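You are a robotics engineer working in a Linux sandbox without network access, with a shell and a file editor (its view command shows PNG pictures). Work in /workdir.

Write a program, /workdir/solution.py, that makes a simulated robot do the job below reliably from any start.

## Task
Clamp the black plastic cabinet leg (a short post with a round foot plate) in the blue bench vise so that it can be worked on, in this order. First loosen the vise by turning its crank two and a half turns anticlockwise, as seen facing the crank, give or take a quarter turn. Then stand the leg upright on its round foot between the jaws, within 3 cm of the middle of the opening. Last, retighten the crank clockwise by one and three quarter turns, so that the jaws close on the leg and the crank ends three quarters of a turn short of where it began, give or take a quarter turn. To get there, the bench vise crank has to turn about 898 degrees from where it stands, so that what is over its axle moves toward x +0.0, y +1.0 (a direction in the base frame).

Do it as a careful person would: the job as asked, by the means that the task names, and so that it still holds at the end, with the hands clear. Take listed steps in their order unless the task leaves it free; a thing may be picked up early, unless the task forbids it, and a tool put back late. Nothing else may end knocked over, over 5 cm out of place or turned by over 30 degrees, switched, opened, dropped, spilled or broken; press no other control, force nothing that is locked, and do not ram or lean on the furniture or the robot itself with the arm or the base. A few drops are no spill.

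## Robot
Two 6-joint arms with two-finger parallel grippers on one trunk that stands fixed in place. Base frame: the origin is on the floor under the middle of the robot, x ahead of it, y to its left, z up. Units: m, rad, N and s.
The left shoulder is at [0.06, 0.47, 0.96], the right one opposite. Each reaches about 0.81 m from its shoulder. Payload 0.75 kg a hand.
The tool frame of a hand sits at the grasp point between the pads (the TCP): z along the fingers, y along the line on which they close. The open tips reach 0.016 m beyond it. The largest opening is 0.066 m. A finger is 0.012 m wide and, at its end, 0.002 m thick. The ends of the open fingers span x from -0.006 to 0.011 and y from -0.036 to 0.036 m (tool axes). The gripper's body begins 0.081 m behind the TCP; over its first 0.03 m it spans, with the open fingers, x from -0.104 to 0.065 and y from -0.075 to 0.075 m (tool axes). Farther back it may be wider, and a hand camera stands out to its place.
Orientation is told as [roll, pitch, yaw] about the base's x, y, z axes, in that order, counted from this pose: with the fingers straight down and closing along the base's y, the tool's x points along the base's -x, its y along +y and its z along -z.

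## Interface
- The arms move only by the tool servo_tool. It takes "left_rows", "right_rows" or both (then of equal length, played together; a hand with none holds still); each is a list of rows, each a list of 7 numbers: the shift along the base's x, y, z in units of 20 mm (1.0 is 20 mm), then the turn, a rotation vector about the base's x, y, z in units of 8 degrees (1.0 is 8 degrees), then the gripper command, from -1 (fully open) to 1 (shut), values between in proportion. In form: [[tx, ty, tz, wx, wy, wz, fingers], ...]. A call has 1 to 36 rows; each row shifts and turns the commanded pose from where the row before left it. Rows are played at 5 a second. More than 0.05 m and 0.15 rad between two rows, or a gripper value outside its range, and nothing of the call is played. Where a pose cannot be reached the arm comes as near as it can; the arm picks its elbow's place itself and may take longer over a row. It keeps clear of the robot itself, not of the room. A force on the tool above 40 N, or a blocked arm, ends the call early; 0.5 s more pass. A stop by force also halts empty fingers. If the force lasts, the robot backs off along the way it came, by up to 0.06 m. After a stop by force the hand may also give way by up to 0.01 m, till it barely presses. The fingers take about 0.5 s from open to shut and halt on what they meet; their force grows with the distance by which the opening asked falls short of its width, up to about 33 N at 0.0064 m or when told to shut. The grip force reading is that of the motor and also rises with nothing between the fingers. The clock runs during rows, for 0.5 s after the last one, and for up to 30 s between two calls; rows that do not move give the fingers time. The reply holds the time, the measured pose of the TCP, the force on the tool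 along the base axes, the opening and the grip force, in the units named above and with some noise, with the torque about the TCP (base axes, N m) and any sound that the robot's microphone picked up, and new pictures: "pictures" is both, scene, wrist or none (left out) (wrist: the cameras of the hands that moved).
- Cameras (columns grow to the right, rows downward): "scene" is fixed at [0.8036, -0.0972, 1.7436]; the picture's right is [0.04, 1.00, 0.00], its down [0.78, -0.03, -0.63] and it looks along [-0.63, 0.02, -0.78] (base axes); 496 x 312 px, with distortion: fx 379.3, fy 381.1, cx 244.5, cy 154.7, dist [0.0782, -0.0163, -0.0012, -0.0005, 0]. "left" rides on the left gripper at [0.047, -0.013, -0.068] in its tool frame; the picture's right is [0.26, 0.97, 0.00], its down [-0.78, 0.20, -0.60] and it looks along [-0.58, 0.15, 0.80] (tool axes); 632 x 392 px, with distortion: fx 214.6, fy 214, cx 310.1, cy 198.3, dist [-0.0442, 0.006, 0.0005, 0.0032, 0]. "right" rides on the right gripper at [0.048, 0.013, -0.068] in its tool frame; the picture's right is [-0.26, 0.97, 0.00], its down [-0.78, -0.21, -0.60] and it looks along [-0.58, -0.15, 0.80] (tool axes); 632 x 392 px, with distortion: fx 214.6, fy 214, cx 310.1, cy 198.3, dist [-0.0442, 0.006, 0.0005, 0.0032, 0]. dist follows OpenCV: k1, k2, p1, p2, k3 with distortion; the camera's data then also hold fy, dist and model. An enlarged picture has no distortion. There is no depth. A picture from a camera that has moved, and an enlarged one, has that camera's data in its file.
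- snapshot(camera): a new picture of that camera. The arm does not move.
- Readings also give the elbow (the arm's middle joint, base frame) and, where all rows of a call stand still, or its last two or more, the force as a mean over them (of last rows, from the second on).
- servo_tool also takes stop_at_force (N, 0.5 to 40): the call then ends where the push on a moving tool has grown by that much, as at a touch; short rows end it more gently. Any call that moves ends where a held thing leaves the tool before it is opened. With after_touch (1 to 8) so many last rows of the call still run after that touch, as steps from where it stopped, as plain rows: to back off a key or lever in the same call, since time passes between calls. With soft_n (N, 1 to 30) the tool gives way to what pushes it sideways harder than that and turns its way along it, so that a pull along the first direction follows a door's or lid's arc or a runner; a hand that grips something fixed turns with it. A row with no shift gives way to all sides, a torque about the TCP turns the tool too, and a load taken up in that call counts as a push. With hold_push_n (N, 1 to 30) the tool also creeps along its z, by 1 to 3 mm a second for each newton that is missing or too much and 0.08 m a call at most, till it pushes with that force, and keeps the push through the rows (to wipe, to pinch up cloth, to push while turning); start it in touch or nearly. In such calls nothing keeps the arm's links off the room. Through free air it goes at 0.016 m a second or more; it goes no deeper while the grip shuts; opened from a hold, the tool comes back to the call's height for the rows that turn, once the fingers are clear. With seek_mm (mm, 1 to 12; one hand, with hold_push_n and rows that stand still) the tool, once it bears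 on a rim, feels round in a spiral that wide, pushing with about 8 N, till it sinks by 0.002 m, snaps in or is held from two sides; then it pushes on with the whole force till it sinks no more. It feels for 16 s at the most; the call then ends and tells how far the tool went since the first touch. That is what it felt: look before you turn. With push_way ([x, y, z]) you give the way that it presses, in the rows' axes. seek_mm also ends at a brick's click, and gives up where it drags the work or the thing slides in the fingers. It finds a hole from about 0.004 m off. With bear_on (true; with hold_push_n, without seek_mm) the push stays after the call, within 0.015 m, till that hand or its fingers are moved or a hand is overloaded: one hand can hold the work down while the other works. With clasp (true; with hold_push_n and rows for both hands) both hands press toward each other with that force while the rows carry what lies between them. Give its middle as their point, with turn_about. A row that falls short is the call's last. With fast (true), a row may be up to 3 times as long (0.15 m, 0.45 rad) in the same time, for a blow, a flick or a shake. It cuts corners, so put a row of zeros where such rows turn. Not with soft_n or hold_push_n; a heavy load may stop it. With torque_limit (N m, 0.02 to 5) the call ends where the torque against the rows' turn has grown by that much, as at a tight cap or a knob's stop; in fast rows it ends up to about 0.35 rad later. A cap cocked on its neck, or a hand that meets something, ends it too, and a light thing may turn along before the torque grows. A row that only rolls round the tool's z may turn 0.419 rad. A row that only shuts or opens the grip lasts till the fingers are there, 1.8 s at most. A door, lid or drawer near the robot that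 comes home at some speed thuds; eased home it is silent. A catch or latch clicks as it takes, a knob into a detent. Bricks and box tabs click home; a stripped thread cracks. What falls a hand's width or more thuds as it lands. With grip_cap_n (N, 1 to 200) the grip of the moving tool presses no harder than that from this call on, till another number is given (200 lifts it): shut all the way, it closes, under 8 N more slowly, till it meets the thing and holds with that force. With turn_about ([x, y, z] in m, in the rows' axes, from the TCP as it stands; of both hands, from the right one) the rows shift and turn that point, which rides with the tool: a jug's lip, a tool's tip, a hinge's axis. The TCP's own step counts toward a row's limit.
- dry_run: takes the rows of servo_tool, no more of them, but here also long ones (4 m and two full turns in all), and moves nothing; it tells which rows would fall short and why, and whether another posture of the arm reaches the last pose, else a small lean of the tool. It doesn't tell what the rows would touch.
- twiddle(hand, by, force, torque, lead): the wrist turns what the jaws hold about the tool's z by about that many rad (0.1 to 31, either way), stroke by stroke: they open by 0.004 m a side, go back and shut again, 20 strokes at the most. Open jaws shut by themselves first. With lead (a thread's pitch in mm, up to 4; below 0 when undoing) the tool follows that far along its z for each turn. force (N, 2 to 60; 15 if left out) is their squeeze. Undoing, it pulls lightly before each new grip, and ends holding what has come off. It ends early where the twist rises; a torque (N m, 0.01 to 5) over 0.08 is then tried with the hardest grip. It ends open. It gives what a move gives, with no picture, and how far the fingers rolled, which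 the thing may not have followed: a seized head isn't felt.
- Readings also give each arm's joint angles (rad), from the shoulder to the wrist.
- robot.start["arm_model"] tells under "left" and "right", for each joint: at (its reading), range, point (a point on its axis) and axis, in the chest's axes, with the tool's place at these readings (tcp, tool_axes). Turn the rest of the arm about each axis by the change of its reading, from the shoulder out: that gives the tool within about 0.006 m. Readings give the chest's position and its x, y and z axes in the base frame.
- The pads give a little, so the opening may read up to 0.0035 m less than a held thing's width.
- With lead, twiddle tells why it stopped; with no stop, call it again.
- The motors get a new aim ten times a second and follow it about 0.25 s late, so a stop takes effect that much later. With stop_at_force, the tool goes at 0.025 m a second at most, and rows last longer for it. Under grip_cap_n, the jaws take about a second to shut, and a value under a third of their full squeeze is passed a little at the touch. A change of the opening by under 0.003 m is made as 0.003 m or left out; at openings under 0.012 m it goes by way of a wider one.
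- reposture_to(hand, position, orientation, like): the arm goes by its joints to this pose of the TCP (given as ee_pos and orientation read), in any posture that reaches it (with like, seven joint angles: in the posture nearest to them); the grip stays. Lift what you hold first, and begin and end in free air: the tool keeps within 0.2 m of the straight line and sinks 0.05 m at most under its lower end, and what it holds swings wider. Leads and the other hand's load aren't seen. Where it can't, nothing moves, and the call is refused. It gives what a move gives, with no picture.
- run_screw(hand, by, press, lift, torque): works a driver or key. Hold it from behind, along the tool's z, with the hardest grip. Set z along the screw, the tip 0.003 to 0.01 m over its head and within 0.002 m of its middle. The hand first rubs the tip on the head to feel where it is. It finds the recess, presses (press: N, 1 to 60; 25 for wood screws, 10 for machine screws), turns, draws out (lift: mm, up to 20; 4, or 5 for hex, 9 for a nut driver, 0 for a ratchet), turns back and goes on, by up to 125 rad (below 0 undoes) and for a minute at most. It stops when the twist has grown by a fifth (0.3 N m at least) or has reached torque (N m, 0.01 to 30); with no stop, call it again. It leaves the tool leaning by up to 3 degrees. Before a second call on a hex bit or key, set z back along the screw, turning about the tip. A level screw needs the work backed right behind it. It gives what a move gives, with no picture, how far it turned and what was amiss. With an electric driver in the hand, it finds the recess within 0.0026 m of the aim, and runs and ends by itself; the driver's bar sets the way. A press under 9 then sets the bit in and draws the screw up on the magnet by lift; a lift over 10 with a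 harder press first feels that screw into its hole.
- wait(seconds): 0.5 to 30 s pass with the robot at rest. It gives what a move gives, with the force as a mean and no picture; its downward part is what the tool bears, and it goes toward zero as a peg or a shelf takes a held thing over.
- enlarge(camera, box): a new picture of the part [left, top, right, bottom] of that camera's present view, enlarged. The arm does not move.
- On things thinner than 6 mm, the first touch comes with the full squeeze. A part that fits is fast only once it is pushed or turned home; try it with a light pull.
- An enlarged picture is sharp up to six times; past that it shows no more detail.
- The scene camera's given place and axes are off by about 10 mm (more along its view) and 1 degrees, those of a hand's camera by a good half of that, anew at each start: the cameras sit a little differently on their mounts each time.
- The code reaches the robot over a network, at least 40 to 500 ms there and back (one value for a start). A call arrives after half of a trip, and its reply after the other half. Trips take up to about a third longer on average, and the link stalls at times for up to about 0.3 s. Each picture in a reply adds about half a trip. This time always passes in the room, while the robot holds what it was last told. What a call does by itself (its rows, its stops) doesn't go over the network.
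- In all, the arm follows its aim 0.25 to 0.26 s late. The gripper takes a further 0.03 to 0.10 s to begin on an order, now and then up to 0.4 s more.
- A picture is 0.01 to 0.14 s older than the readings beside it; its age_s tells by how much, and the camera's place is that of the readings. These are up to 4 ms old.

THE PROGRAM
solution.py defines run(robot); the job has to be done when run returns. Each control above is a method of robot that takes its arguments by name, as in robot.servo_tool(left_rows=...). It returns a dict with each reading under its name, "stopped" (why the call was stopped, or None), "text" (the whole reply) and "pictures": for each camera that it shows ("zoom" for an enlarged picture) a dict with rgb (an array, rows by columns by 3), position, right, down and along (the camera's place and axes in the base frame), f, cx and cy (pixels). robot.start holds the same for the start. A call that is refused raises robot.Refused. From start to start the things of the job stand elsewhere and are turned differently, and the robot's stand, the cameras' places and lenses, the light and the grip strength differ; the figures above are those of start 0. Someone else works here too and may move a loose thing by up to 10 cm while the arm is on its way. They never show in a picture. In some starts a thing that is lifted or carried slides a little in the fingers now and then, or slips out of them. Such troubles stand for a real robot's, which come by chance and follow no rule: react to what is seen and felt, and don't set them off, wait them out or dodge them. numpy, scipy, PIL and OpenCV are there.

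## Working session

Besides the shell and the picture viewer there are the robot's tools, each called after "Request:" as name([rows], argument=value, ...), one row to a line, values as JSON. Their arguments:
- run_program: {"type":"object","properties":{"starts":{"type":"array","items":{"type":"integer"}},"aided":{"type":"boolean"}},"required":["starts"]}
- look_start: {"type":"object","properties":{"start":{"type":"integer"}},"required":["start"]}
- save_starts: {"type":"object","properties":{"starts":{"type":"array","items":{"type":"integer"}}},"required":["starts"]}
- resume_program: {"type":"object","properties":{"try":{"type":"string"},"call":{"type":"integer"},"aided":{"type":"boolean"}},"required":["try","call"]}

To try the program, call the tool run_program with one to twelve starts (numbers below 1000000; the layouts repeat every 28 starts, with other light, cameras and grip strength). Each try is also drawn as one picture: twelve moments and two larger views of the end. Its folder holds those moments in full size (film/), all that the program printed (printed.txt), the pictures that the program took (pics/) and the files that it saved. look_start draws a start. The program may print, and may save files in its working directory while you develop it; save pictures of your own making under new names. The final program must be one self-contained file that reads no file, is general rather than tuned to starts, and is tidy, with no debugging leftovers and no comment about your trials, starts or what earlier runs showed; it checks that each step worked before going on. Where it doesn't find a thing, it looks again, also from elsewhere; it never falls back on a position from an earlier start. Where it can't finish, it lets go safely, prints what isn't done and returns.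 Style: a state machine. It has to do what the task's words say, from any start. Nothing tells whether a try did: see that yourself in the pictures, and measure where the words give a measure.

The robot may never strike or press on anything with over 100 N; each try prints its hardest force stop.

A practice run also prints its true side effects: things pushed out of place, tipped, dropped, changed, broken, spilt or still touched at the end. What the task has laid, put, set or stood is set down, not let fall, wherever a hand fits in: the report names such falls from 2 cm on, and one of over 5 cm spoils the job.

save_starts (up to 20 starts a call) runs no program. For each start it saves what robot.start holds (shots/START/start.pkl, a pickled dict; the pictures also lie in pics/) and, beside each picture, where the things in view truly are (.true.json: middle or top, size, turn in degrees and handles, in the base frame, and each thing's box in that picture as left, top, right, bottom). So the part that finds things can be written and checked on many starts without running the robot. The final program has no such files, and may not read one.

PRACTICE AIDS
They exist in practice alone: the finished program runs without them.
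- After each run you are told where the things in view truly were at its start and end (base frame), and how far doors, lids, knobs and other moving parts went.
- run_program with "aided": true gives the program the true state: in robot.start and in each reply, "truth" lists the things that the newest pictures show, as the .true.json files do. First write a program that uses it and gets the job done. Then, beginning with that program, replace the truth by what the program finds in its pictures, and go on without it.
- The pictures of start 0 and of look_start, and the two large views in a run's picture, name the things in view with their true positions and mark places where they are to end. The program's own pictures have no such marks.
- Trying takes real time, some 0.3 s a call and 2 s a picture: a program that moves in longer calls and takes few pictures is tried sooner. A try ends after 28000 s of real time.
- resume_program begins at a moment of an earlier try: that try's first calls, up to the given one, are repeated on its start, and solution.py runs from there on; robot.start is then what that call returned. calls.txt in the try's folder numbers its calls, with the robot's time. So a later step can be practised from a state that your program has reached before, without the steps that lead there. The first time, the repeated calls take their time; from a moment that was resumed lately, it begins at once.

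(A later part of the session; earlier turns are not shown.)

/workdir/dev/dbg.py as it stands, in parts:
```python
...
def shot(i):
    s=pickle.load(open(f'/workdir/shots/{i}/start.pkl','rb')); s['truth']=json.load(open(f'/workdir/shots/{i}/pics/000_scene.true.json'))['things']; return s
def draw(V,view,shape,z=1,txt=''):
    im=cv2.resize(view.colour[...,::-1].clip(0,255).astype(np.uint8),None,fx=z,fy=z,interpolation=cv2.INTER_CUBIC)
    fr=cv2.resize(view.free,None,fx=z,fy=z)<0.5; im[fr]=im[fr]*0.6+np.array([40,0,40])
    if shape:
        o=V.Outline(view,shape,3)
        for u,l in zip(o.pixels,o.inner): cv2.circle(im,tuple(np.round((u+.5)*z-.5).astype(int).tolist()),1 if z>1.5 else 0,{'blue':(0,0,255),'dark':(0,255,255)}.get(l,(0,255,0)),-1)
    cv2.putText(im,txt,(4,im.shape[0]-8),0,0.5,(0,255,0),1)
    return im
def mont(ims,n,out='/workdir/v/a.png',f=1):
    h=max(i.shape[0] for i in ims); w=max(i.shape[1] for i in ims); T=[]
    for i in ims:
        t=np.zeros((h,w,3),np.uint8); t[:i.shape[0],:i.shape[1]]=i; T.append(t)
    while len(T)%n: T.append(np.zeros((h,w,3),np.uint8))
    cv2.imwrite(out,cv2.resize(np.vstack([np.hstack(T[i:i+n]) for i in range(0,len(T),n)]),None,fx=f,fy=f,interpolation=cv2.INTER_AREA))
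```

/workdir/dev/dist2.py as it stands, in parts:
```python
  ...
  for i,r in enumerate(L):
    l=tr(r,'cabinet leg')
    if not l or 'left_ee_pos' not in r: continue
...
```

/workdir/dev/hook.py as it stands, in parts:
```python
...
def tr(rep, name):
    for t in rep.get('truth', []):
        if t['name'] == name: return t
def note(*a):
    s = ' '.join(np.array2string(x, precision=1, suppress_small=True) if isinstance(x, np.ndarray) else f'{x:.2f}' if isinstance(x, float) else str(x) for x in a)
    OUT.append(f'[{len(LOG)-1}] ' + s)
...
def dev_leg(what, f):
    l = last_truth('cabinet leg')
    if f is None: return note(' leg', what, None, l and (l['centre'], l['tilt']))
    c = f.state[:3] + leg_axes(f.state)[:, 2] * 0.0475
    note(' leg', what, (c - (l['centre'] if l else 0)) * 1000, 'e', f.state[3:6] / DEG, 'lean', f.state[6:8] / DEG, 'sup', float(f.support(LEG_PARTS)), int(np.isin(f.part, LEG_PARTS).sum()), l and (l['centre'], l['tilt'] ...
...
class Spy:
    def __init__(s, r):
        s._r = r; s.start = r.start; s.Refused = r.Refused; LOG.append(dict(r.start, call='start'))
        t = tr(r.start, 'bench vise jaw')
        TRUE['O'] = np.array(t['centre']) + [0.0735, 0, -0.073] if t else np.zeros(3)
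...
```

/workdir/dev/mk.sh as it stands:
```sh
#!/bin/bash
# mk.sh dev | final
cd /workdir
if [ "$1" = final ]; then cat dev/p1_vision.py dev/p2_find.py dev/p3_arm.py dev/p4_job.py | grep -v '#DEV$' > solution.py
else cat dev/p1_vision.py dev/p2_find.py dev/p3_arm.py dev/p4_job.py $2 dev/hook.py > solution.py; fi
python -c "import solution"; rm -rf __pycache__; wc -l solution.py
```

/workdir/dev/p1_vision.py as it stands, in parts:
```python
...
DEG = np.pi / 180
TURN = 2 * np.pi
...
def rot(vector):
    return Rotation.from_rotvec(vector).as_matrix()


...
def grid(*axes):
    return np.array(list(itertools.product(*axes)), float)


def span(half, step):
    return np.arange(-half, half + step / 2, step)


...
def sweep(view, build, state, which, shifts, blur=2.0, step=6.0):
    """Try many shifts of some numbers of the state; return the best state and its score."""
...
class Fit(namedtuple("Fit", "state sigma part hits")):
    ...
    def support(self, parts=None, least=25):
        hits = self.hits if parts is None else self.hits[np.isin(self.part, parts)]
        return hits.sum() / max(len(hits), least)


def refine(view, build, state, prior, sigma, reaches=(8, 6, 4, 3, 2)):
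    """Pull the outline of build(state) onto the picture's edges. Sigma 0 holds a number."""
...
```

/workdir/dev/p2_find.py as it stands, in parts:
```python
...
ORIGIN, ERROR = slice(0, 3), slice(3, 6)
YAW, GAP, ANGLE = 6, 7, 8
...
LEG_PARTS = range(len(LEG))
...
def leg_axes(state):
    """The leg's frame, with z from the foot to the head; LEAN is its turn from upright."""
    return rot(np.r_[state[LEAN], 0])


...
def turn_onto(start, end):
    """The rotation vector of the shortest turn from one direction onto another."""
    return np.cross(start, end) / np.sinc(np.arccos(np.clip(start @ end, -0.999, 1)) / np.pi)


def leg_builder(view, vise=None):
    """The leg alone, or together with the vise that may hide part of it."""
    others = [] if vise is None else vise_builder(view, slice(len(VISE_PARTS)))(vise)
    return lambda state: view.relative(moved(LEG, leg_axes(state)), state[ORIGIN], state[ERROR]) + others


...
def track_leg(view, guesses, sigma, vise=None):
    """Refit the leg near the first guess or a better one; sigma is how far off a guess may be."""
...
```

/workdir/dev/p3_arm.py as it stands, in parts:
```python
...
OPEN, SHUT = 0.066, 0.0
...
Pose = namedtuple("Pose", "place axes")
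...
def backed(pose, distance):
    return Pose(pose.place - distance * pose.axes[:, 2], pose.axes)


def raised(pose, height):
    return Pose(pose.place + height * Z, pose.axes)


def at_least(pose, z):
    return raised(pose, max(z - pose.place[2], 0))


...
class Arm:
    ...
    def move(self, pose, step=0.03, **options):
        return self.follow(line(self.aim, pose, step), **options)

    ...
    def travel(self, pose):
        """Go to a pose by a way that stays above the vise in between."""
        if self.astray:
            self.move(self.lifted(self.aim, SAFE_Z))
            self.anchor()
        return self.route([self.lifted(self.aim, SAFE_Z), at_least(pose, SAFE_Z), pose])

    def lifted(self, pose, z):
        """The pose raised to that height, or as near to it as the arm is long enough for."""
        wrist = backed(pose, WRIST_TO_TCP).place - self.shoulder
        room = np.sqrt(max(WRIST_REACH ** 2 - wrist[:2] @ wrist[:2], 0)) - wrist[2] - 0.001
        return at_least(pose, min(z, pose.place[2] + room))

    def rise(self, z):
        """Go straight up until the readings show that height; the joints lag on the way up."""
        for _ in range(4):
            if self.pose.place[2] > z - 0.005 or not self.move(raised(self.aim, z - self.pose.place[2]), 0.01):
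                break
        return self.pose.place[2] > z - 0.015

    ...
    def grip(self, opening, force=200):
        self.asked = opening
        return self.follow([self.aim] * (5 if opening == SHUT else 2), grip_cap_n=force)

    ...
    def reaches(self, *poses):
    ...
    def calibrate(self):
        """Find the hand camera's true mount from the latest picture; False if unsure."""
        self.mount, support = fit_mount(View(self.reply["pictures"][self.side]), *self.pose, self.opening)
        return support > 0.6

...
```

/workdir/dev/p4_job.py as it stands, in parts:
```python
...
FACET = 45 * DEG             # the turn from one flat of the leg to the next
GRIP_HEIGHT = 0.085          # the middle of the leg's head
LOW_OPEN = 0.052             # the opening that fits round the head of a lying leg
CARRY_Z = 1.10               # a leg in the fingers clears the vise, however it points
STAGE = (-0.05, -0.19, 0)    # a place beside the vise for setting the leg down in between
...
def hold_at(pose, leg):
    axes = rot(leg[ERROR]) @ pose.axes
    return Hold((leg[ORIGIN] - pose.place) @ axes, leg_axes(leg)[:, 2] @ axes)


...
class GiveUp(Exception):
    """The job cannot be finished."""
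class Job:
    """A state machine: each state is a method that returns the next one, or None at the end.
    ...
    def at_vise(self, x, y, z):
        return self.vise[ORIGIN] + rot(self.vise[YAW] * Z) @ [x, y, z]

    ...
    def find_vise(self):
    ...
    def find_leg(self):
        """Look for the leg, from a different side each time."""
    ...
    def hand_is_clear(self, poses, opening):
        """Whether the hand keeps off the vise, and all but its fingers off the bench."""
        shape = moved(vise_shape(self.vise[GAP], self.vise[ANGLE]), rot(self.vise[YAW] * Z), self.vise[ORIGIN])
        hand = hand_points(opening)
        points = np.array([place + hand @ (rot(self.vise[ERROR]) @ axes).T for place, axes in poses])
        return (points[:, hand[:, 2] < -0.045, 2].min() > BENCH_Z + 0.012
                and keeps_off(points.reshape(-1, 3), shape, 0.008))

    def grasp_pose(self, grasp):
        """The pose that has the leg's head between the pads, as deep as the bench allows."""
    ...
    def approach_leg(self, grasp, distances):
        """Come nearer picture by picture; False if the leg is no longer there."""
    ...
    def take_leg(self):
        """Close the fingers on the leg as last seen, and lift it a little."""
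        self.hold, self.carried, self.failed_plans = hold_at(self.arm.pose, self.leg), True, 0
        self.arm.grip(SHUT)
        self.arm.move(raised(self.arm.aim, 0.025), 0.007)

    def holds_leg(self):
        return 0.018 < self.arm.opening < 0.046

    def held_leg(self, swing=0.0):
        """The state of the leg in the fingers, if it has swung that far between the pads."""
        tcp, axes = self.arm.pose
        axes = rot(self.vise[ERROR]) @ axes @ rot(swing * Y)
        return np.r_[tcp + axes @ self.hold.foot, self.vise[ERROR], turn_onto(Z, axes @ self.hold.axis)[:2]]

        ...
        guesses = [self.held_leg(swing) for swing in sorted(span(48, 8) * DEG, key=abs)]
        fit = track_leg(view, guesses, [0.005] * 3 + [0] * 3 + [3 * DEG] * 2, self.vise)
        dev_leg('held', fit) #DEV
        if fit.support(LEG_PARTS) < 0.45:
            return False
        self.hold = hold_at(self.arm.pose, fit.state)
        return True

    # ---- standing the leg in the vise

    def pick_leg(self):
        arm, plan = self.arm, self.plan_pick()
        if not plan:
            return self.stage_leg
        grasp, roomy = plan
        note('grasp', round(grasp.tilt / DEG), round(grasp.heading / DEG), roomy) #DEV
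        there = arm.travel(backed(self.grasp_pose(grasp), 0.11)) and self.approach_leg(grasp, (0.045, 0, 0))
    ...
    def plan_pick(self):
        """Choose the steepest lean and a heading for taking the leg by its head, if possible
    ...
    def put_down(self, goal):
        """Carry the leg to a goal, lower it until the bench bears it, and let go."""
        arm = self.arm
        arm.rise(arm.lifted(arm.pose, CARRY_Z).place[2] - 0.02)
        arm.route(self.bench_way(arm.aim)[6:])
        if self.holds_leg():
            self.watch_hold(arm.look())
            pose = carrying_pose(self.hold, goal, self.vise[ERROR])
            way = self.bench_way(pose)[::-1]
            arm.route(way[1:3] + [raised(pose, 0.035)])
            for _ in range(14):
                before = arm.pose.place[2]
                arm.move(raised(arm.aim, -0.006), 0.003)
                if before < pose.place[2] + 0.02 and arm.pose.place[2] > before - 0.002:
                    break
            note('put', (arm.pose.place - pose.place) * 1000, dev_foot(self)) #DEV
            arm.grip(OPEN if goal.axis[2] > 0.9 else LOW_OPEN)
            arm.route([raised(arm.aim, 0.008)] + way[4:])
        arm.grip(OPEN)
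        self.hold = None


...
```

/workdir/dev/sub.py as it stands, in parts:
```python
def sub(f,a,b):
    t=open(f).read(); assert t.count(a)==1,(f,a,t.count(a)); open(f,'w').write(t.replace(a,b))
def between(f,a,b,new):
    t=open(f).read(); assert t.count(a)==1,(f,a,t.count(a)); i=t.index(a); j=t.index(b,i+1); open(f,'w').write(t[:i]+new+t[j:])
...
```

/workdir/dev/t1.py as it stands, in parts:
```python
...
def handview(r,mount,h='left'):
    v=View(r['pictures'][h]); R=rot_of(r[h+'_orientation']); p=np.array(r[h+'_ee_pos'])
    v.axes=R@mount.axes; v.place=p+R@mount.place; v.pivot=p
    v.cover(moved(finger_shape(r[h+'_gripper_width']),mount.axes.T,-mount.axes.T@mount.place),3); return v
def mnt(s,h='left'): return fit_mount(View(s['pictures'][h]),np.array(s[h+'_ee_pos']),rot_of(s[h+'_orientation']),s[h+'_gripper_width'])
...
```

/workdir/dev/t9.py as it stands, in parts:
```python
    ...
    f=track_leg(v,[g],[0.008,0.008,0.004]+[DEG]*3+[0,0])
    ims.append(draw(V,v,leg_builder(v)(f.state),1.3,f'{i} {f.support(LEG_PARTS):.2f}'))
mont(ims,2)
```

```bash
cd /workdir; export OMP_NUM_THREADS=1 OPENBLAS_NUM_THREADS=1; cat > dev/t11.py <<'E'
from t1 import *
L=pickle.load(open(f'runs/023_start62/log.pkl','rb'))
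m,_=mnt(L[0]); ims=[]
O=np.array(tr(L[0],'bench vise jaw')['centre'])+[0.0735,0,-0.073]
vise=np.r_[O+np.array([0.4,-1.1,-1.5])/1000,np.array([-1.6,1,0.6,1.72])*DEG,0.0578,0]
for i in (219,226):
    v=handview(L[i],m); l=tr(L[i],'cabinet leg')
    g=np.r_[np.array(l['centre'])-[0,0,0.0475]+np.array([-0.9,-2,-1.4])/1000,vise[3:6],0,0]
    f=refine(v,leg_builder(v,vise),g,g,[0.005]*3+[0]*3+[3*DEG]*2,(6,4,3,2,2))
    print(i,(f.state-g)[:3]*1000,f.state[6:]/DEG,f.support(LEG_PARTS),[f.support([k]) for k in range(3)])
    ims.append(draw(V,v,leg_builder(v,vise)(f.state),1.3,f'{i} {f.support(LEG_PARTS):.2f}'))
    for dz in (0,0.004,0.007):
        h=g.copy(); h[2]+=dz
        blur=np.clip(0.003*v.focal[0]/np.linalg.norm(h[:3]-v.place),1.2,4)
        s,sc=sweep(v,leg_builder(v),h,[0,1,2],grid(*[span(2.5,0.25)*0.005]*2,span(2,1)*0.005),blur,2*blur)
        print('  ',dz,blur,(s-g)[:3]*1000,sc)
mont(ims,2)
E
python3 dev/t11.py
```

```text
219 [0.02958557 0.71136822 0.00890934] [0.62080763 0.11587498] 0.808695652173913 [np.float64(0.7741935483870968), np.float64(0.52), np.float64(0.8)]
   0 4.0 [ 1.25 -8.75 -5.  ] 0.6230291
   0.004 4.0 [ 1.25 -3.75 -1.  ] 0.6192264
   0.007 4.0 [ 1.25 -6.25 -3.  ] 0.65066963
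226 [ 0.14533022 -0.63245335  0.29487142] [-0.36269697 -0.19561558] 0.8706896551724138 [np.float64(0.8166666666666667), np.float64(0.4), np.float64(0.9130434782608695)]
   0 4.0 [-1.25  1.25  0.  ] 0.5653764
   0.004 4.0 [-2.5  -1.25 -1.  ] 0.56245804
   0.007 4.0 [-1.25  2.5   2.  ] 0.58361775
```

```bash
cd /workdir; export OMP_NUM_THREADS=1 OPENBLAS_NUM_THREADS=1; cat > dev/dist3.py <<'E'
# any thing that moved while no hand was near
from dbg import *
import os
for run in sorted(sum([glob.glob('runs/'+a+'*') for a in sys.argv[1:]],[])):
  if not os.path.exists(run+'/log.pkl'): continue
  L=pickle.load(open(f'{run}/log.pkl','rb')); last={}; ev=[]
  for i,r in enumerate(L):
    if 'left_ee_pos' not in r: continue
    for t in r.get('truth',[]):
        if 'centre' not in t or 'vise' in t['name']: continue
        c=np.array(t['centre']); d=np.linalg.norm(c-np.array(r['left_ee_pos'])); n=t['name']
        if n in last and np.linalg.norm(c-last[n][0])>0.008 and (n!='cabinet leg' or (last[n][0][2]<0.93 and c[2]<0.93)): ev.append((i,n,((c-last[n][0])*1000).round().tolist(),round(d*1000)))
        last[n]=(c,d)
  if ev: print(run[5:],ev)
E
python3 dev/dist3.py 01 02
```

```text
019_start6 [(53, 'cabinet leg', [6.0, -8.0, 0.0], 46)]
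023_start62 [(236, 'cabinet leg', [-85.0, -26.0, -1.0], 304), (239, 'cabinet leg', [-265.0, -59.0, -882.0], 1122)]
```

```bash
cd /workdir/dev; cat sub.py; python3 - <<'E'
from sub import *
sub(p4,'''GRIP_HEIGHT = 0.085          # the middle of the leg's head''','''GRIP_HEIGHT = 0.081          # low on the leg's head, which leaves it room to slide''')
sub(p4,'''CARRY_Z = 1.10 ''','''CARRY_Z = 1.11 ''')
between(p4,'''    def held_leg(self, swing=0.0):''','''    # ---- standing the leg in the vise''','''    def held_leg(self, slide=0.0, swing=0.0):
        """The state of the leg in the fingers, if it has slid down or swung between the pads."""
        tcp, axes = self.arm.pose
        axes = rot(self.vise[ERROR]) @ axes @ rot(swing * Y)
        foot = tcp + axes @ self.hold.foot - slide * Z
        return np.r_[foot, self.vise[ERROR], turn_onto(Z, axes @ self.hold.axis)[:2]]

    def watch_hold(self, view):
        """See how the leg sits in the fingers now; False if that cannot be made out."""
        if not self.holds_leg():
            return False
        build, sigma = leg_builder(view, self.vise), [0.005] * 3 + [0] * 3 + [3 * DEG] * 2
        guesses = [self.held_leg(slide) for slide in np.arange(-0.004, 0.02, 0.004)]
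        fits = [refine(view, build, guess, guess, sigma) for guess in guesses]
        if max(fit.support(LEG_PARTS) for fit in fits) < 0.7:
            fits += [track_leg(view, [self.held_leg(slide, swing) for swing in span(48, 8) * DEG], sigma, self.vise)
                     for slide in (0, 0.01)]
        fit = max(fits, key=lambda fit: fit.support(LEG_PARTS))
        dev_leg('held', fit) #DEV
        if fit.support(LEG_PARTS) < 0.5:
            return False
        self.hold = hold_at(self.arm.pose, fit.state)
        return True

''')
sub(p4,"arm.rise(arm.lifted(arm.pose, CARRY_Z).place[2] - 0.02)","arm.rise(arm.lifted(arm.pose, CARRY_Z).place[2] - 0.005)")
E
cd ..; export OMP_NUM_THREADS=1 OPENBLAS_NUM_THREADS=1; cat > dev/t12.py <<'E'
# replay held-leg tracking with made-up slides on logged pictures
from t1 import *
import re,os
for run in sorted(sum([glob.glob('runs/'+a+'*') for a in sys.argv[1:]],[])):
    L=pickle.load(open(f'{run}/log.pkl','rb')); m,_=mnt(L[0]); O=np.array(tr(L[0],'bench vise jaw')['centre'])+[0.0735,0,-0.073]
    num=lambda s: np.array(s.split(),float); vise=None; out=[]
    for line in open(run+'/out.txt'):
        k=re.match(r'\[(\d+)\]  vise \[(.*?)\] \[(.*?)\] yaw (\S+) gap (\S+)',line)
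        if k: vise=np.r_[O+num(k[2])/1000,num(k[3])*DEG,float(k[4])*DEG,float(k[5])/1000,0]
        k=re.match(r'\[(\d+)\]  leg held \[(.*?)\] e \[(.*?)\] lean \[(.*?)\] sup (\S+)',line)
        if not k or float(k[5])<0.6: continue
        i=int(k[1]); v=handview(L[i],m); l=tr(L[i],'cabinet leg')
        g=np.r_[0,0,0,num(k[3])*DEG,num(k[4])*DEG]; g[:3]=np.array(l['centre'])+num(k[2])/1000-leg_axes(g)[:,2]*0.0475
        row=[]
        for off in ([0,0,0.001],[0.002,0.002,0.007],[-0.002,0,0.014]):
            t=time.time(); build,sigma=leg_builder(v,vise),[0.005]*3+[0]*3+[3*DEG]*2
            G=[g+np.r_[off,np.zeros(5)]-s*np.eye(8)[2] for s in np.arange(-0.004,0.02,0.004)]
            f=max([refine(v,build,h,h,sigma) for h in G],key=lambda f:f.support(LEG_PARTS))
            row.append(f'{np.linalg.norm(f.state[:3]-g[:3])*1000:.0f}/{f.support(LEG_PARTS):.2f}')
        out.append(' '.join(row))
    print(run[5:],' | '.join(out),round(time.time()-t,2))
E
python3 dev/t12.py 021_start5 022 023
```

```text
def sub(f,a,b):
    t=open(f).read(); assert t.count(a)==1,(f,a,t.count(a)); open(f,'w').write(t.replace(a,b))
def between(f,a,b,new):
    t=open(f).read(); assert t.count(a)==1,(f,a,t.count(a)); i=t.index(a); j=t.index(b,i+1); open(f,'w').write(t[:i]+new+t[j:])
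p1,p2,p3,p4=('/workdir/dev/'+n for n in ('p1_vision.py','p2_find.py','p3_arm.py','p4_job.py'))
021_start50 0/0.85 0/0.85 0/0.85 | 0/0.95 0/0.95 0/0.94 | 0/0.88 0/0.88 0/0.88 | 0/0.87 0/0.87 0/0.87 | 0/0.93 0/0.94 0/0.93 | 0/0.78 0/0.79 0/0.79 0.87
021_start52 0/0.75 0/0.76 0/0.75 | 0/0.82 0/0.81 0/0.82 | 0/0.80 0/0.80 0/0.78 | 0/0.80 0/0.81 0/0.81 | 0/0.77 0/0.76 0/0.78 0.62
021_start53 0/0.85 0/0.88 0/0.85 0.23
021_start56 0/0.82 0/0.83 0/0.83 | 0/0.82 0/0.82 0/0.82 | 0/0.76 0/0.76 0/0.77 | 0/0.81 0/0.81 0/0.80 | 0/0.70 0/0.71 0/0.70 0.65
021_start57 0/0.83 0/0.83 0/0.83 | 0/0.82 0/0.82 0/0.81 | 0/0.79 0/0.80 0/0.78 | 0/0.75 0/0.74 0/0.75 | 0/0.66 0/0.71 2/0.61 | 0/0.61 3/0.56 0/0.61 0.71
022_start61 0/0.95 0/0.95 0/0.95 | 0/0.91 0/0.91 0/0.91 | 0/0.92 0/0.91 0/0.91 | 0/0.91 0/0.91 0/0.91 | 0/0.97 0/0.97 0/0.97 | 0/0.91 0/0.90 0/0.91 0.83
022_start62 0/0.78 0/0.77 0/0.76 | 0/0.88 0/0.88 0/0.87 | 0/0.82 0/0.83 0/0.82 | 0/0.75 0/0.76 0/0.76 | 0/0.80 0/0.80 0/0.80 | 0/0.74 0/0.73 0/0.73 0.74
022_start66 0/0.79 0/0.79 0/0.79 | 0/0.91 0/0.90 0/0.88 | 0/0.92 0/0.91 0/0.92 | 0/0.87 0/0.88 0/0.86 | 0/0.73 0/0.71 0/0.72 0.67
023_start61 0/0.91 0/0.92 0/0.91 | 0/0.92 0/0.93 0/0.93 | 0/0.91 0/0.90 0/0.89 | 0/0.92 0/0.92 0/0.92 | 0/0.97 0/0.97 0/0.97 | 0/0.91 0/0.93 0/0.91 0.81
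023_start62 0/0.84 0/0.83 0/0.82 | 0/0.89 0/0.89 0/0.88 | 0/0.80 0/0.81 0/0.80 0.57
023_start66 0/0.84 0/0.84 0/0.81 | 0/0.90 0/0.88 0/0.90 | 0/0.87 0/0.87 0/0.87 | 0/0.87 0/0.86 0/0.88 | 3/0.66 3/0.67 3/0.68 | 0/0.80 0/0.79 0/0.80 0.75
023_start83 0/0.74 0/0.74 0/0.73 | 0/0.86 0/0.87 0/0.85 | 0/0.79 0/0.78 0/0.78 | 0/0.73 0/0.73 0/0.73 | 0/0.77 0/0.77 0/0.76 | 0/0.64 0/0.64 0/0.64 0.87
```

```bash
cd /workdir/dev; python3 - <<'E'
from sub import *
sub(p4,"for fit in fits) < 0.7:","for fit in fits) < 0.6:")
E
cat > x4.py <<'E'

def _exp(self):
    rng=np.random.default_rng(int(self.robot.start['pictures']['scene']['rgb'].sum()))
    self.calibrate(); self.find_vise(); self.vise[ANGLE]=-138*DEG; self.find_leg()
    arm=self.arm
    grasp,_=self.plan_pick()
    arm.travel(backed(self.grasp_pose(grasp), 0.11)); self.approach_leg(grasp,(0.045,0,0)); self.take_leg()
    for _ in range(30):
        a=rng.uniform(0,TURN); d=np.array([np.cos(a),np.sin(a),0])
        p=Pose(np.r_[self.at_vise(rng.uniform(-0.06,0.02),rng.uniform(-0.26,-0.17),0)[:2],0.885+0.081]+0.04*d, rot(28*DEG*np.cross(Z,d))@arm.aim.axes)
        if arm.reaches(raised(p,0.02),p) and self.hand_is_clear([p],OPEN): break
    arm.move(raised(p,0.02)); arm.move(p,0.005); arm.grip(OPEN); arm.move(at_least(backed(arm.aim,0.02),1.05)); self.hold=None
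    note('MARK laid', a/DEG)
    state=self.find_leg
    while state:
        self.visits[state]+=1; note('STATE',state.__name__)
        if self.visits[state]>6: raise GiveUp('many')
        if state==self.pick_leg and self.plan_pick():
            note('MARK ok'); print('ok'); return
        state=state()
Job.run=_exp
E
./mk.sh dev dev/x4.py
```

```text
1432 solution.py
```

Request:
run_program(starts=[100,101,102,103], aided=true)

```text
start 100: the program ran to its end; ended at 50 s after 32 calls; force stops 0; side effects: none; picture: runs/024_start100/film.png
truly, at the start (base frame, m): bench vise crank middle [0.263, 0.222, 0.899], turned to 3378.0 degrees (shut 0.0, open 4200.0); cabinet leg middle [0.455, 0.031, 0.927], turned 95.0 degrees; bench vise throat top [0.43, 0.25, 0.94], turned -90.0 degrees; staple gun lever middle [0.442, -0.325, 1.006], turned to -0.0 degrees (shut 0.0, open 19.0); bench vise jaw middle [0.406, 0.25, 0.953], slid to 0.0563 (shut 0.0, open 0.07); staple gun middle [0.44, -0.34, 0.932], turned -98.0 degrees; brad nailer trigger middle [0.57, -0.678, 0.91], slid to -0.0 (shut 0.0, open 0.008); brad nailer middle [0.599, -0.692, 0.91], turned -90.0 degrees; stud finder switch middle [0.663, -0.365, 0.916], slid to 0.0 (shut 0.0, open 0.014)
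truly, at the end (base frame, m): bench vise crank middle [0.263, 0.222, 0.899], turned to 3378.0 degrees (shut 0.0, open 4200.0); cabinet leg middle [0.463, 0.014, 0.927], turned 82.0 degrees; bench vise throat top [0.43, 0.25, 0.94], turned -90.0 degrees; bench vise jaw middle [0.406, 0.25, 0.953], slid to 0.0563 (shut 0.0, open 0.07); staple gun lever middle [0.442, -0.325, 1.006], turned to -0.0 degrees (shut 0.0, open 19.0); staple gun middle [0.44, -0.34, 0.932], turned -98.0 degrees; brad nailer trigger middle [0.57, -0.678, 0.91], slid to -0.0 (shut 0.0, open 0.008); brad nailer middle [0.599, -0.692, 0.91], turned -90.0 degrees; stud finder switch middle [0.663, -0.365, 0.916], slid to 0.0 (shut 0.0, open 0.014)
truly, parts that move: bench vise crank turns from 0 (shut) to 4200 (open) degrees: 3378 at the start, 3378 to 3378 on the way, 3378 at the end; staple gun lever turns from 0 (shut) to 19 (open) degrees: -0 at the start, -0 to -0 on the way, -0 at the end; bench vise jaw slides from 0 (shut) to 70 (open) mm: 56.3 at the start, 56.3 to 56.3 on the way, 56.3 at the end; brad nailer trigger slides from 0 (shut) to 8 (open) mm: -0 at the start, -0 to -0 on the way, -0 at the end; stud finder switch slides from 0 (shut) to 14 (open) mm: 0 at the start, 0 to 0 on the way, 0 at the end; laser measure switch slides from 0 (shut) to 14 (open) mm: 0 at the start, 0 to 0 on the way, 0 at the end; laser measure measure key slides from 0 (shut) to 3 (open) mm: -0 at the start, -0 to -0 on the way, -0 at the end; line laser switch slides from 0 (shut) to 14 (open) mm: -0 at the start, -0 to -0 on the way, -0 at the end
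ok
Done: the leg is clamped upright in the vise.

start 101: the program ran to its end; ended at 46 s after 33 calls; force stops 0; side effects: none; picture: runs/024_start101/film.png
truly, at the start (base frame, m): bench vise crank middle [0.363, 0.172, 0.899], turned to 3378.0 degrees (shut 0.0, open 4200.0); cabinet leg middle [0.525, -0.064, 0.927], turned 86.0 degrees; bench vise throat top [0.53, 0.2, 0.94], turned -90.0 degrees; bench vise jaw middle [0.506, 0.2, 0.953], slid to 0.0563 (shut 0.0, open 0.07); staple gun lever middle [0.542, -0.375, 1.006], turned to -0.0 degrees (shut 0.0, open 19.0); staple gun middle [0.54, -0.39, 0.932], turned -98.0 degrees
truly, at the end (base frame, m): bench vise crank middle [0.363, 0.172, 0.899], turned to 3378.0 degrees (shut 0.0, open 4200.0); cabinet leg middle [0.579, 0.01, 0.927], turned 86.0 degrees; bench vise throat top [0.53, 0.2, 0.94], turned -90.0 degrees; bench vise jaw middle [0.506, 0.2, 0.953], slid to 0.0563 (shut 0.0, open 0.07); staple gun lever middle [0.542, -0.375, 1.006], turned to -0.0 degrees (shut 0.0, open 19.0); staple gun middle [0.54, -0.39, 0.932], turned -98.0 degrees
truly, parts that move: bench vise crank turns from 0 (shut) to 4200 (open) degrees: 3378 at the start, 3378 to 3378 on the way, 3378 at the end; bench vise jaw slides from 0 (shut) to 70 (open) mm: 56.3 at the start, 56.3 to 56.3 on the way, 56.3 at the end; staple gun lever turns from 0 (shut) to 19 (open) degrees: -0 at the start, -0 to -0 on the way, -0 at the end; hinge borer quill slides from 0 (shut) to 60 (open) mm: -0 at the start, -0 to -0 on the way, -0 at the end; laser measure switch slides from 0 (shut) to 14 (open) mm: 0 at the start, 0 to 0 on the way, 0 at the end; line laser switch slides from 0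 (shut) to 14 (open) mm: -0 at the start, -0 to -0 on the way, -0 at the end; laser measure measure key slides from 0 (shut) to 3 (open) mm: -0 at the start, -0 to -0 on the way, -0 at the end; stud finder switch slides from 0 (shut) to 14 (open) mm: 0 at the start, 0 to 0 on the way, 0 at the end
ok
Done: the leg is clamped upright in the vise.

start 102: the program ran to its end; ended at 328 s after 162 calls; force stops 0; side effects: none; picture: runs/024_start102/film.png
truly, at the start (base frame, m): bench vise crank middle [0.363, 0.172, 0.899], turned to 3378.0 degrees (shut 0.0, open 4200.0); cabinet leg middle [0.561, -0.023, 0.927], turned -24.0 degrees; bench vise throat top [0.53, 0.2, 0.94], turned -90.0 degrees; bench vise jaw middle [0.506, 0.2, 0.953], slid to 0.0563 (shut 0.0, open 0.07); staple gun lever middle [0.542, -0.375, 1.006], turned to -0.0 degrees (shut 0.0, open 19.0); staple gun middle [0.54, -0.39, 0.932], turned -98.0 degrees
truly, at the end (base frame, m): bench vise crank middle [0.363, 0.172, 0.899], turned to 3378.0 degrees (shut 0.0, open 4200.0); cabinet leg middle [0.525, 0.008, 0.901], turned -8.0 degrees; bench vise throat top [0.53, 0.2, 0.94], turned -90.0 degrees; bench vise jaw middle [0.506, 0.2, 0.953], slid to 0.0563 (shut 0.0, open 0.07); staple gun lever middle [0.542, -0.375, 1.006], turned to -0.0 degrees (shut 0.0, open 19.0); staple gun middle [0.54, -0.39, 0.932], turned -98.0 degrees
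truly, parts that move: bench vise crank turns from 0 (shut) to 4200 (open) degrees: 3378 at the start, 3378 to 3378 on the way, 3378 at the end; bench vise jaw slides from 0 (shut) to 70 (open) mm: 56.3 at the start, 56.3 to 56.3 on the way, 56.3 at the end; staple gun lever turns from 0 (shut) to 19 (open) degrees: -0 at the start, -0 to -0 on the way, -0 at the end; hinge borer quill slides from 0 (shut) to 60 (open) mm: -0 at the start, -0 to -0 on the way, -0 at the end; laser measure switch slides from 0 (shut) to 14 (open) mm: 0 at the start, 0 to 0 on the way, 0 at the end; laser measure measure key slides from 0 (shut) to 3 (open) mm: -0 at the start, -0 to -0 on the way, -0 at the end; line laser switch slides from 0 (shut) to 14 (open) mm: -0 at the start, -0 to -0 on the way, -0 at the end; stud finder switch slides from 0 (shut) to 14 (open) mm: 0 at the start, 0 to 0 on the way, 0 at the end
Not done: loosening the vise, standing the leg in it, retightening it (many).

start 103: the program ran to its end; ended at 13 s after 8 calls; force stops 0; side effects: none; picture: runs/024_start103/film.png
truly, at the start (base frame, m): bench vise crank middle [0.313, 0.172, 0.899], turned to 3378.0 degrees (shut 0.0, open 4200.0); cabinet leg middle [0.485, 0.067, 0.927], turned 76.0 degrees; bench vise throat top [0.48, 0.2, 0.94], turned -90.0 degrees; staple gun lever middle [0.492, -0.375, 1.006], turned to -0.0 degrees (shut 0.0, open 19.0); bench vise jaw middle [0.456, 0.2, 0.953], slid to 0.0563 (shut 0.0, open 0.07); staple gun middle [0.49, -0.39, 0.932], turned -98.0 degrees
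truly, at the end (base frame, m): bench vise crank middle [0.313, 0.172, 0.899], turned to 3378.0 degrees (shut 0.0, open 4200.0); cabinet leg middle [0.485, 0.067, 0.927], turned 76.0 degrees; bench vise throat top [0.48, 0.2, 0.94], turned -90.0 degrees; bench vise jaw middle [0.456, 0.2, 0.953], slid to 0.0563 (shut 0.0, open 0.07); staple gun lever middle [0.492, -0.375, 1.006], turned to -0.0 degrees (shut 0.0, open 19.0); staple gun middle [0.49, -0.39, 0.932], turned -98.0 degrees; laser measure switch middle [0.663, -0.026, 0.912], slid to 0.0 (shut 0.0, open 0.014); laser measure measure key middle [0.688, -0.05, 0.911], slid to -0.0 (shut 0.0, open 0.003); laser measure middle [0.7, -0.038, 0.894], turned -90.0 degrees
truly, parts that move: bench vise crank turns from 0 (shut) to 4200 (open) degrees: 3378 at the start, 3378 to 3378 on the way, 3378 at the end; staple gun lever turns from 0 (shut) to 19 (open) degrees: -0 at the start, -0 to -0 on the way, -0 at the end; bench vise jaw slides from 0 (shut) to 70 (open) mm: 56.3 at the start, 56.3 to 56.3 on the way, 56.3 at the end; hinge borer quill slides from 0 (shut) to 60 (open) mm: -0 at the start, -0 to -0 on the way, -0 at the end; laser measure switch slides from 0 (shut) to 14 (open) mm: 0 at the start, 0 to 0 on the way, 0 at the end; laser measure measure key slides from 0 (shut) to 3 (open) mm: -0 at the start, -0 to -0 on the way, -0 at the end
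Traceback (most recent call last):
  File "solution.py", line 1428, in run
    _run(Spy(robot))
    ~~~~^^^^^^^^^^^^
  File "solution.py", line 1353, in run
    job.run()
    ~~~~~~~^^
  File "solution.py", line 1364, in _exp
    grasp,_=self.plan_pick()
    ^^^^^^^
TypeError: cannot unpack non-iterable NoneType object
```

```bash
cd /workdir; cat runs/024_start103/out.txt | head; cat runs/024_start102/out.txt | cut -c1-170; cat dev/t8.py; cat dev/ik.py
```

```text
[4]  vise [ 3.8 -0.9  4.2] [ 2.1  0.4 -0.1] yaw 2.08 gap 43.22 ang 0 sup 0.76 236
[5]  leg scene [ 4.6 17.8  0.8] e [-0.2  0.  -0.2] lean [0. 0.] sup 0.97 35 ([0.485, 0.067, 0.927], 0)
[8]  vise [-4.4  1.3  3.5] [ 3.5 -0.6  0.6] yaw 2.08 gap 43.15 ang -138 sup 0.88 282
[8]  leg scan [ 1.2 -1.5  2.1] e [ 3.2 -0.6  0.7] lean [0. 0.] sup 1.00 63 ([0.485, 0.067, 0.927], 0)
Traceback (most recent call last):
  File "solution.py", line 1428, in run
    _run(Spy(robot))
    ~~~~^^^^^^^^^^^^
  File "solution.py", line 1353, in run
    job.run()
[4]  vise [4.  0.2 2. ] [ 0.8  0.2 -0.1] yaw 1.92 gap 43.08 ang 0 sup 0.83 246
[5]  leg scene [-9.4 12.7  0.3] e [ 0.1 -0.1 -0. ] lean [0. 0.] sup 1.00 28 ([0.561, -0.023, 0.927], 0)
[8]  vise [-7.  -1.5  2.3] [ 2.1 -0.2  0.9] yaw 1.92 gap 43.14 ang -138 sup 0.91 243
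[8]  leg scan [ 0.3 -2.3  1.4] e [ 2.  -0.1  0.9] lean [0. 0.] sup 1.00 64 ([0.561, -0.023, 0.927], 0)
[12]  vise [-6.2  1.9  3.7] [ 1.8 -0.1  0.8] yaw 1.92 gap 43.14 ang -138 sup 0.91 46
[12]  leg near [1.5 0.2 4.1] e [ 1.9 -0.   0.8] lean [0. 0.] sup 0.80 102 ([0.561, -0.023, 0.927], 0)
[15]  vise [-7.  -1.5  2.3] [ 2.1 -0.2  0.9] yaw 1.92 gap 43.14 ang -138 sup 0.00 0
[15]  leg near [ 0.6 -0.7  4.4] e [ 1.9 -0.2  0.8] lean [0. 0.] sup 0.76 114 ([0.561, -0.023, 0.927], 0)
[17]  vise [-7.  -1.5  2.3] [ 2.1 -0.2  0.9] yaw 1.92 gap 43.14 ang -138 sup 0.00 0
[17]  leg near [-1.1 -1.   4.8] e [ 2.1 -0.3  0.7] lean [0. 0.] sup 0.92 165 ([0.561, -0.023, 0.927], 0)
[31] MARK laid 69.27
[31] STATE find_leg
[32]  leg scene [-9.7 13.  -0.7] e [ 0.2 -0.1  0.1] lean [-90.1 -31. ] sup 0.71 31 ([0.496, -0.014, 0.901], 94)
[35]  vise [-4.7  0.   1.5] [ 1.4 -0.   0.5] yaw 1.92 gap 43.20 ang -138 sup 0.81 236
[35]  leg scan [ 2.4 -2.   1.3] e [ 1.7 -0.1  0.9] lean [-89.6 -27.8] sup 0.94 62 ([0.496, -0.014, 0.901], 94)
[35] STATE stage_leg
[37] grasps 2
[37] STATE change_hands
[38] STATE calibrate
[38] STATE find_leg
[39]  leg scene None ([0.496, -0.014, 0.901], 94)
[42]  vise [-1.4  3.9  1.1] [-0.8 -1.8  1.4] yaw 1.92 gap 43.16 ang -138 sup 0.76 160
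[42]  leg scan None ([0.496, -0.014, 0.901], 94)
[45]  vise [-0.4  5.2  0.1] [-1.2 -1.5  1.6] yaw 1.92 gap 43.21 ang -138 sup 0.78 120
[45]  leg scan None ([0.496, -0.014, 0.901], 94)
[48]  vise [-6.2  3.9 -0.6] [-1.3 -1.1  2.1] yaw 1.92 gap 42.97 ang -138 sup 0.78 152
[48]  leg scan [0.9 1.9 0.2] e [-1.3 -1.3  2.4] lean [-88.1 -28.6] sup 0.89 62 ([0.496, -0.014, 0.901], 94)
[48] STATE stage_leg
[53] grasps 5
[53] STATE change_hands
[54] STATE find_leg
[55]  leg scene None ([0.496, -0.014, 0.901], 94)
[58]  vise [ 0.8 -0.3  1.5] [1.8 0.6 1.1] yaw 1.92 gap 43.13 ang -138 sup 0.82 188
[58]  leg scan None ([0.496, -0.014, 0.901], 94)
[61]  vise [0.1 0.1 2.2] [2.  0.5 1.3] yaw 1.92 gap 43.23 ang -138 sup 0.84 173
[61]  leg scan None ([0.496, -0.014, 0.901], 94)
[64]  vise [-5.4 -1.   1.6] [ 2.1 -0.2  0.9] yaw 1.92 gap 43.28 ang -138 sup 0.88 277
[64]  leg scan [ 2.1 -3.4  1.8] e [ 2.1 -0.4  1.3] lean [-89.5 -27.5] sup 0.98 48 ([0.496, -0.014, 0.901], 94)
[64] STATE stage_leg
[66] grasps 2
[66] STATE change_hands
[67] STATE find_leg
[68]  leg scene None ([0.496, -0.014, 0.901], 94)
[71]  vise [-2.6  2.6  2. ] [-1.4 -1.   2.4] yaw 1.92 gap 42.89 ang -138 sup 0.90 193
[71]  leg scan None ([0.496, -0.014, 0.901], 94)
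[74]  vise [-2.4  2.1  2.4] [-1.4 -1.1  2.5] yaw 1.92 gap 42.86 ang -138 sup 0.86 188
[74]  leg scan None ([0.496, -0.014, 0.901], 94)
[77]  vise [-4.2  2.9  1.9] [-1.2 -0.9  2.1] yaw 1.92 gap 42.96 ang -138 sup 0.87 142
[77]  leg scan [ 0.9 -0.2  2.8] e [-1.3 -1.3  2.2] lean [-86.3 -28.4] sup 0.86 44 ([0.496, -0.014, 0.901], 94)
[77] STATE stage_leg
[83] grasps 6
[84] stage right [38.  64.8] -1.00 [-0.3  1.  -0. ] [ 0.3  0.5 -0.8]
[87]  vise [-3.8  2.6  2.2] [-1.3 -1.1  2.9] yaw 1.92 gap 42.96 ang -138 sup 0.94 31
[87]  leg near [ 1.2 -0.7  2.2] e [-1.2 -1.2  2.4] lean [-88.2 -26.6] sup 0.81 114 ([0.496, -0.014, 0.901], 94)
[91]  vise [-3.7  1.2  2. ] [-1.2 -0.8  3. ] yaw 1.92 gap 42.96 ang -138 sup 0.98 41
[91]  leg near [ 1.9 -1.1  2.4] e [-1.1 -1.1  2.5] lean [-90.6 -25.6] sup 0.92 149 ([0.496, -0.014, 0.901], 94)
[96]  vise [-4.4 -0.1  2.3] [-1.1 -0.5  3. ] yaw 1.92 gap 42.96 ang -138 sup 0.98 42
[96]  leg near [ 1.8 -1.7  2.2] e [-1.2 -1.   2.6] lean [-90.  -25.9] sup 0.70 160 ([0.496, -0.014, 0.901], 94)
[102]  leg held [ 0.3 -0.4  2.2] e [-1.2 -0.9  2.1] lean [ 125.5 -104.5] sup 0.93 137 ([0.445, -0.076, 1.11], 163)
[109] put [-1.8 -2.8 -3.5] true [ -23.5 -190.   -85.5] tilt 93 yaw 23.0 w 38.5 F [5. 4. 8.]
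[112] STATE change_hands
[113] STATE find_leg
[114]  leg scene None ([0.521, 0.003, 0.901], 94)
[117]  vise [3.2 0.  2.9] [1.1 0.3 0.1] yaw 1.92 gap 43.04 ang -138 sup 0.82 222
[117]  leg scan None ([0.521, 0.003, 0.901], 94)
[120]  vise [5.  1.  3.7] [ 1.3 -0.1  0.2] yaw 1.92 gap 43.04 ang -138 sup 0.82 190
[120]  leg scan None ([0.521, 0.003, 0.901], 94)
[123]  vise [-1.3  0.6  3.6] [ 1.4 -0.4  0.1] yaw 1.92 gap 43.12 ang -138 sup 0.88 204
[123]  leg scan [ 6.1 -1.2  2.9] e [ 1.5 -0.4  0.2] lean [-87.6 -32. ] sup 0.79 67 ([0.521, 0.003, 0.901], 94)
[123] STATE stage_leg
[123] grasps 0
[123] STATE change_hands
[124] STATE find_leg
[125]  leg scene None ([0.521, 0.003, 0.901], 94)
[128]  vise [-1.5  0.1  3.3] [-0.8 -1.   3.2] yaw 1.92 gap 42.95 ang -138 sup 0.81 184
[128]  leg scan None ([0.521, 0.003, 0.901], 94)
[131]  vise [-2.6  0.6  2.9] [-1.1 -0.9  3.1] yaw 1.92 gap 42.97 ang -138 sup 0.81 156
[131]  leg scan None ([0.521, 0.003, 0.901], 94)
[134]  vise [-6.7  0.8  3.3] [-1.1 -0.6  3.1] yaw 1.92 gap 42.96 ang -138 sup 0.82 136
[134]  leg scan [-1.3 -1.3  3. ] e [-1.3 -0.6  3.1] lean [-88.6 -31.5] sup 0.88 76 ([0.521, 0.003, 0.901], 94)
[134] STATE stage_leg
[135] grasps 1
[136] stage right [38.  86.9] 1.00 [ 0.2  1.  -0.1] [ 0.4  0.5 -0.8]
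[139]  vise [-6.3  2.7  2.7] [-1.1 -0.5  3.6] yaw 1.92 gap 42.90 ang -138 sup 0.85 131
[139]  leg near [ 0.6 -0.2  3.4] e [-1.4 -0.6  3.1] lean [-88.6 -31.6] sup 0.83 107 ([0.521, 0.003, 0.901], 94)
[142]  vise [-4.5  2.1  2.7] [-1.  -0.6  3.4] yaw 1.92 gap 42.81 ang -138 sup 0.77 151
[142]  leg near [1.6 0.6 2.9] e [-1.4 -0.6  3. ] lean [-88.  -31.7] sup 0.83 135 ([0.521, 0.003, 0.901], 94)
[144]  vise [-3.5  1.8  3.2] [-1.  -0.6  3.3] yaw 1.92 gap 42.74 ang -138 sup 0.76 173
[144]  leg near [ 2.7 -0.6  3.9] e [-1.3 -0.6  3. ] lean [-88.  -32.5] sup 0.82 130 ([0.521, 0.003, 0.901], 94)
[149]  leg held [ 1.5 -1.5  1.6] e [-1.  -0.6  3.3] lean [-65.2  56. ] sup 0.87 101 ([0.416, -0.109, 1.076], 86)
[156] put [-1.3 -1.8 -0.4] true [ -25.5 -192.   -85.5] tilt 94 yaw 37.0 w 38.5 F [ 8.  9. 10.]
[159] STATE change_hands
[160] STATE find_leg
from dbg import *
import os,re
for run in sorted(glob.glob('runs/'+sys.argv[1]+'*')):
  if not os.path.exists(run+'/log.pkl'): continue
  L=pickle.load(open(f'{run}/log.pkl','rb')); out=[]
  for i,r in enumerate(L):
    if r.get('call')=='servo_tool' and ('out of reach' in r['text'] or (len(sys.argv)>2 and r['stopped'])):
        rows=np.array(r['args'].get('left_rows',[[0]*7]))
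        print(run[5:],i,len(rows),(rows[:,:3].sum(0)*20).round(),np.degrees(r['left_joint angles']).round(),(np.array(r['left_ee_pos'])*1000).round(),[l[:330] for l in r['text'].split('\n') if 'out of reach' in l or 'stopped' in l])
from dbg import *
from scipy.spatial.transform import Rotation as Rot
from base import R0
rv=lambda v: Rot.from_rotvec(v).as_matrix()
X,Y,Z=np.eye(3); D=np.pi/180
S=np.array([0.06,0.47,0.96])
def ik(p,R):
    w=p-0.2*R[:,2]-S; h=np.arctan2(w[1],w[0]); r=np.hypot(w[0],w[1]); d=np.linalg.norm(w)
    a,b=0.306,0.30
    if d>a+b: return np.full(6,np.nan)
    e=np.arccos((d*d-a*a-b*b)/(2*a*b)); up=np.arctan2(r,w[2])-np.arctan2(b*np.sin(e),a+b*np.cos(e))
    q2=up-0.196; q4=up+e-q2
    F=rv(h*Z)@rv((up+e)*Y)   # z along forearm
    M=F.T@R; z=M[:,2]
    q6=np.arccos(z[2]); q5=-np.arctan2(z[1],z[0])
    N=(rv(-q5*Z)@rv(q6*Y)).T@M; q7=-np.arctan2(N[1,0],N[0,0])
    return np.degrees([-h,q2,q4,q5,q6,q7])
def lean(t,h): return rv(h*D*Z)@rv(-t*D*Y)@R0
if __name__=='__main__':
    s=shot(0); from base import rot_of
    print(ik(np.array(s['left_ee_pos']),rot_of(s['left_orientation'])),np.degrees(s['left_joint angles']))
    L=pickle.load(open('runs/009_start8/log.pkl','rb'))
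    for k in (13,19): s=L[k]; print(ik(np.array(s['left_ee_pos']),rot_of(s['left_orientation'])).round(),np.degrees(s['left_joint angles']).round())
    for T in [(0.38,0.25),(0.43,0.2),(0.43,0.25),(0.48,0.3),(0.53,0.2)]:
      print(T)
      for tilt in (20,35,50):
        for sw in (-30,-15,0,15,30):
            Q=np.array([ik(np.array([T[0]-0.164-0.05-dx,T[1]+0.08*np.sin(a),0.93+0.08*np.cos(a)]),rv(-sw*D*X)@lean(tilt,0)) for a in np.arange(0,360,10)*D for dx in (0,0.015)])
            print('  ',tilt,sw,Q.min(0).round(),Q.max(0).round())
```

```bash
cd /workdir; export OMP_NUM_THREADS=1 OPENBLAS_NUM_THREADS=1; python3 - <<'E'
import sys; sys.path.insert(0,'dev')
from dbg import *
for i in list(range(28))+[34,35]:
    s=shot(i); O=np.array(tr(s,'bench vise throat')['top'])+[0.0495,0,-0.06]; l=tr(s,'cabinet leg')
    print(i,O[:2].round(3),(np.array(l['centre'])-O)[:2].round(3),l['yaw'],end=' | ' if i%2==0 else '\n')
s=shot(0); print(s['arm_model']['left']); print(s['arm_model']['right']['point'][:2]); print(s.keys())
E
grep -h "^\[[0-9]*\] grasp " runs/02[123]*/out.txt | tr '\n' ';'; python3 - <<'E'
import pickle,glob,collections
c=collections.Counter()
for f in glob.glob('/workdir/runs/024*/log.pkl'):
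    for r in pickle.load(open(f,'rb')):
        if r['call']=='dry_run' and 'fall short' in r['text']: print(r['text'][:400].replace('\n',' ')); 
E
```

```text
0 [0.48 0.2 ] [-0.054 -0.134] 96.0 | 1 [0.48 0.25] [-0.028 -0.217] 105.0
2 [0.53 0.3 ] [-0.028 -0.191] 167.0 | 3 [0.58 0.2 ] [-0.029 -0.228] -115.0
4 [0.48 0.2 ] [-0.011 -0.232] -79.0 | 5 [0.58 0.2 ] [-0.029 -0.236] -174.0
6 [0.43 0.25] [-0.057 -0.196] -15.0 | 7 [0.53 0.3 ] [-0.046 -0.227] 79.0
8 [0.53 0.25] [-0.017 -0.172] -154.0 | 9 [0.53 0.25] [-0.014 -0.155] -99.0
10 [0.58 0.25] [-0.045 -0.183] -15.0 | 11 [0.58 0.25] [-0.013 -0.219] -82.0
12 [0.53 0.25] [-0.046 -0.144] 7.0 | 13 [0.58 0.25] [-0.055 -0.191] -105.0
14 [0.53 0.25] [-0.024 -0.199] -84.0 | 15 [0.58 0.25] [-0.053 -0.214] 2.0
16 [0.48 0.25] [-0.024 -0.219] 95.0 | 17 [0.58 0.2 ] [-0.054 -0.264] 86.0
18 [0.58 0.2 ] [-0.018 -0.223] -24.0 | 19 [0.53 0.2 ] [-0.044 -0.133] 76.0
20 [0.53 0.2 ] [-0.054 -0.242] -117.0 | 21 [0.53 0.25] [-0.057 -0.213] -115.0
22 [0.53 0.2 ] [-0.022 -0.233] -160.0 | 23 [0.58 0.25] [-0.017 -0.214] -16.0
24 [0.53 0.25] [-0.045 -0.117] -19.0 | 25 [0.48 0.25] [-0.026 -0.247] -110.0
26 [0.58 0.2 ] [-0.031 -0.258] 14.0 | 27 [0.53 0.25] [-0.049 -0.111] -5.0
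34 [0.43 0.25] [-0.057 -0.196] -15.0 | 35 [0.53 0.3 ] [-0.046 -0.227] 79.0
{'at': [0.62116, -0.22969, 0.0, 1.38666, -0.00087, 1.99334, 0.61942], 'range': [[-3.05433, 3.05433], [-1.81514, 1.22173], [0.0, 0.0], [0.03491, 3.10669], [-3.05433, 3.05433], [-1.8326, 2.19911], [-3.05433, 3.05433]], 'point': [[0.06, 0.47, -0.048], [0.06, 0.47, 0.0], [0.06, 0.47, 0.0], [0.0516, 0.476, 0.3057], [0.2005, 0.3695, 0.3861], [0.275, 0.3162, 0.4263], [0.2743, 0.3168, 0.3216]], 'axis': [[0.0, 0.0, -1.0], [0.5819, 0.8132, 0.0], [0.0, 0.0, 0.0], [0.5819, 0.8132, 0.0], [-0.7446, 0.5328, -0.4022], [0.5817, 0.8134, 0.0007], [0.0066, -0.0056, 1.0]], 'slides': [False, False, False, False, False, False, False], 'tcp': [0.2737, 0.3173, 0.2266], 'tool_axes': [[-1.0, 0.0006, 0.0058], [0.0006, 1.0, 0.0056], [-0.0058, 0.0056, -1.0]]}
[[0.06, -0.47, -0.0481], [0.06, -0.47, 0.0]]
dict_keys(['stopped', 'text', 'clock', 'left_ee_pos', 'left_orientation', 'left_wrist_force', 'left_torque', 'left_gripper_width', 'left_finger_force', 'left_joint angles', 'left_elbow', 'right_ee_pos', 'right_orientation', 'right_wrist_force', 'right_torque', 'right_gripper_width', 'right_finger_force', 'right_joint angles', 'right_elbow', 'chest position', 'chest axes', 'pictures', 'arm_model', 'truth'])
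[138] grasp 20 -46 -88 True;[144] grasp 40 -49 -90 True;[142] grasp 20 -53 -88 False;[141] grasp 20 -50 -88 True;[140] grasp 20 -48 -89 True;[140] grasp 20 -48 -91 True;[142] grasp 35 -51 -93 True;[135] grasp 55 -46 -92 True;[136] grasp 25 -40 -43 True;[134] grasp 40 -41 -87 True;[146] grasp 25 -41 -41 True;[134] grasp 20 -43 -88 True;[166] grasp 55 -46 -92 True;[158] grasp 20 -53 -88 True;[149] grasp 25 -40 -43 True;[165] grasp 55 -45 True;[172] grasp 20 -53 True;[168] grasp 25 -40 True;[173] grasp 20 -53 False;left hand would fall short: row 1, 2 (row 1: the arm can't take that pose from this posture; short by 0.007 m and 0.175 rad; another posture of the arm reaches the last pose)
left hand would fall short: row 1, 2 (row 1: the arm can't take that pose from this posture; short by 0.044 m and 0.262 rad; another posture of the arm reaches the last pose)
```

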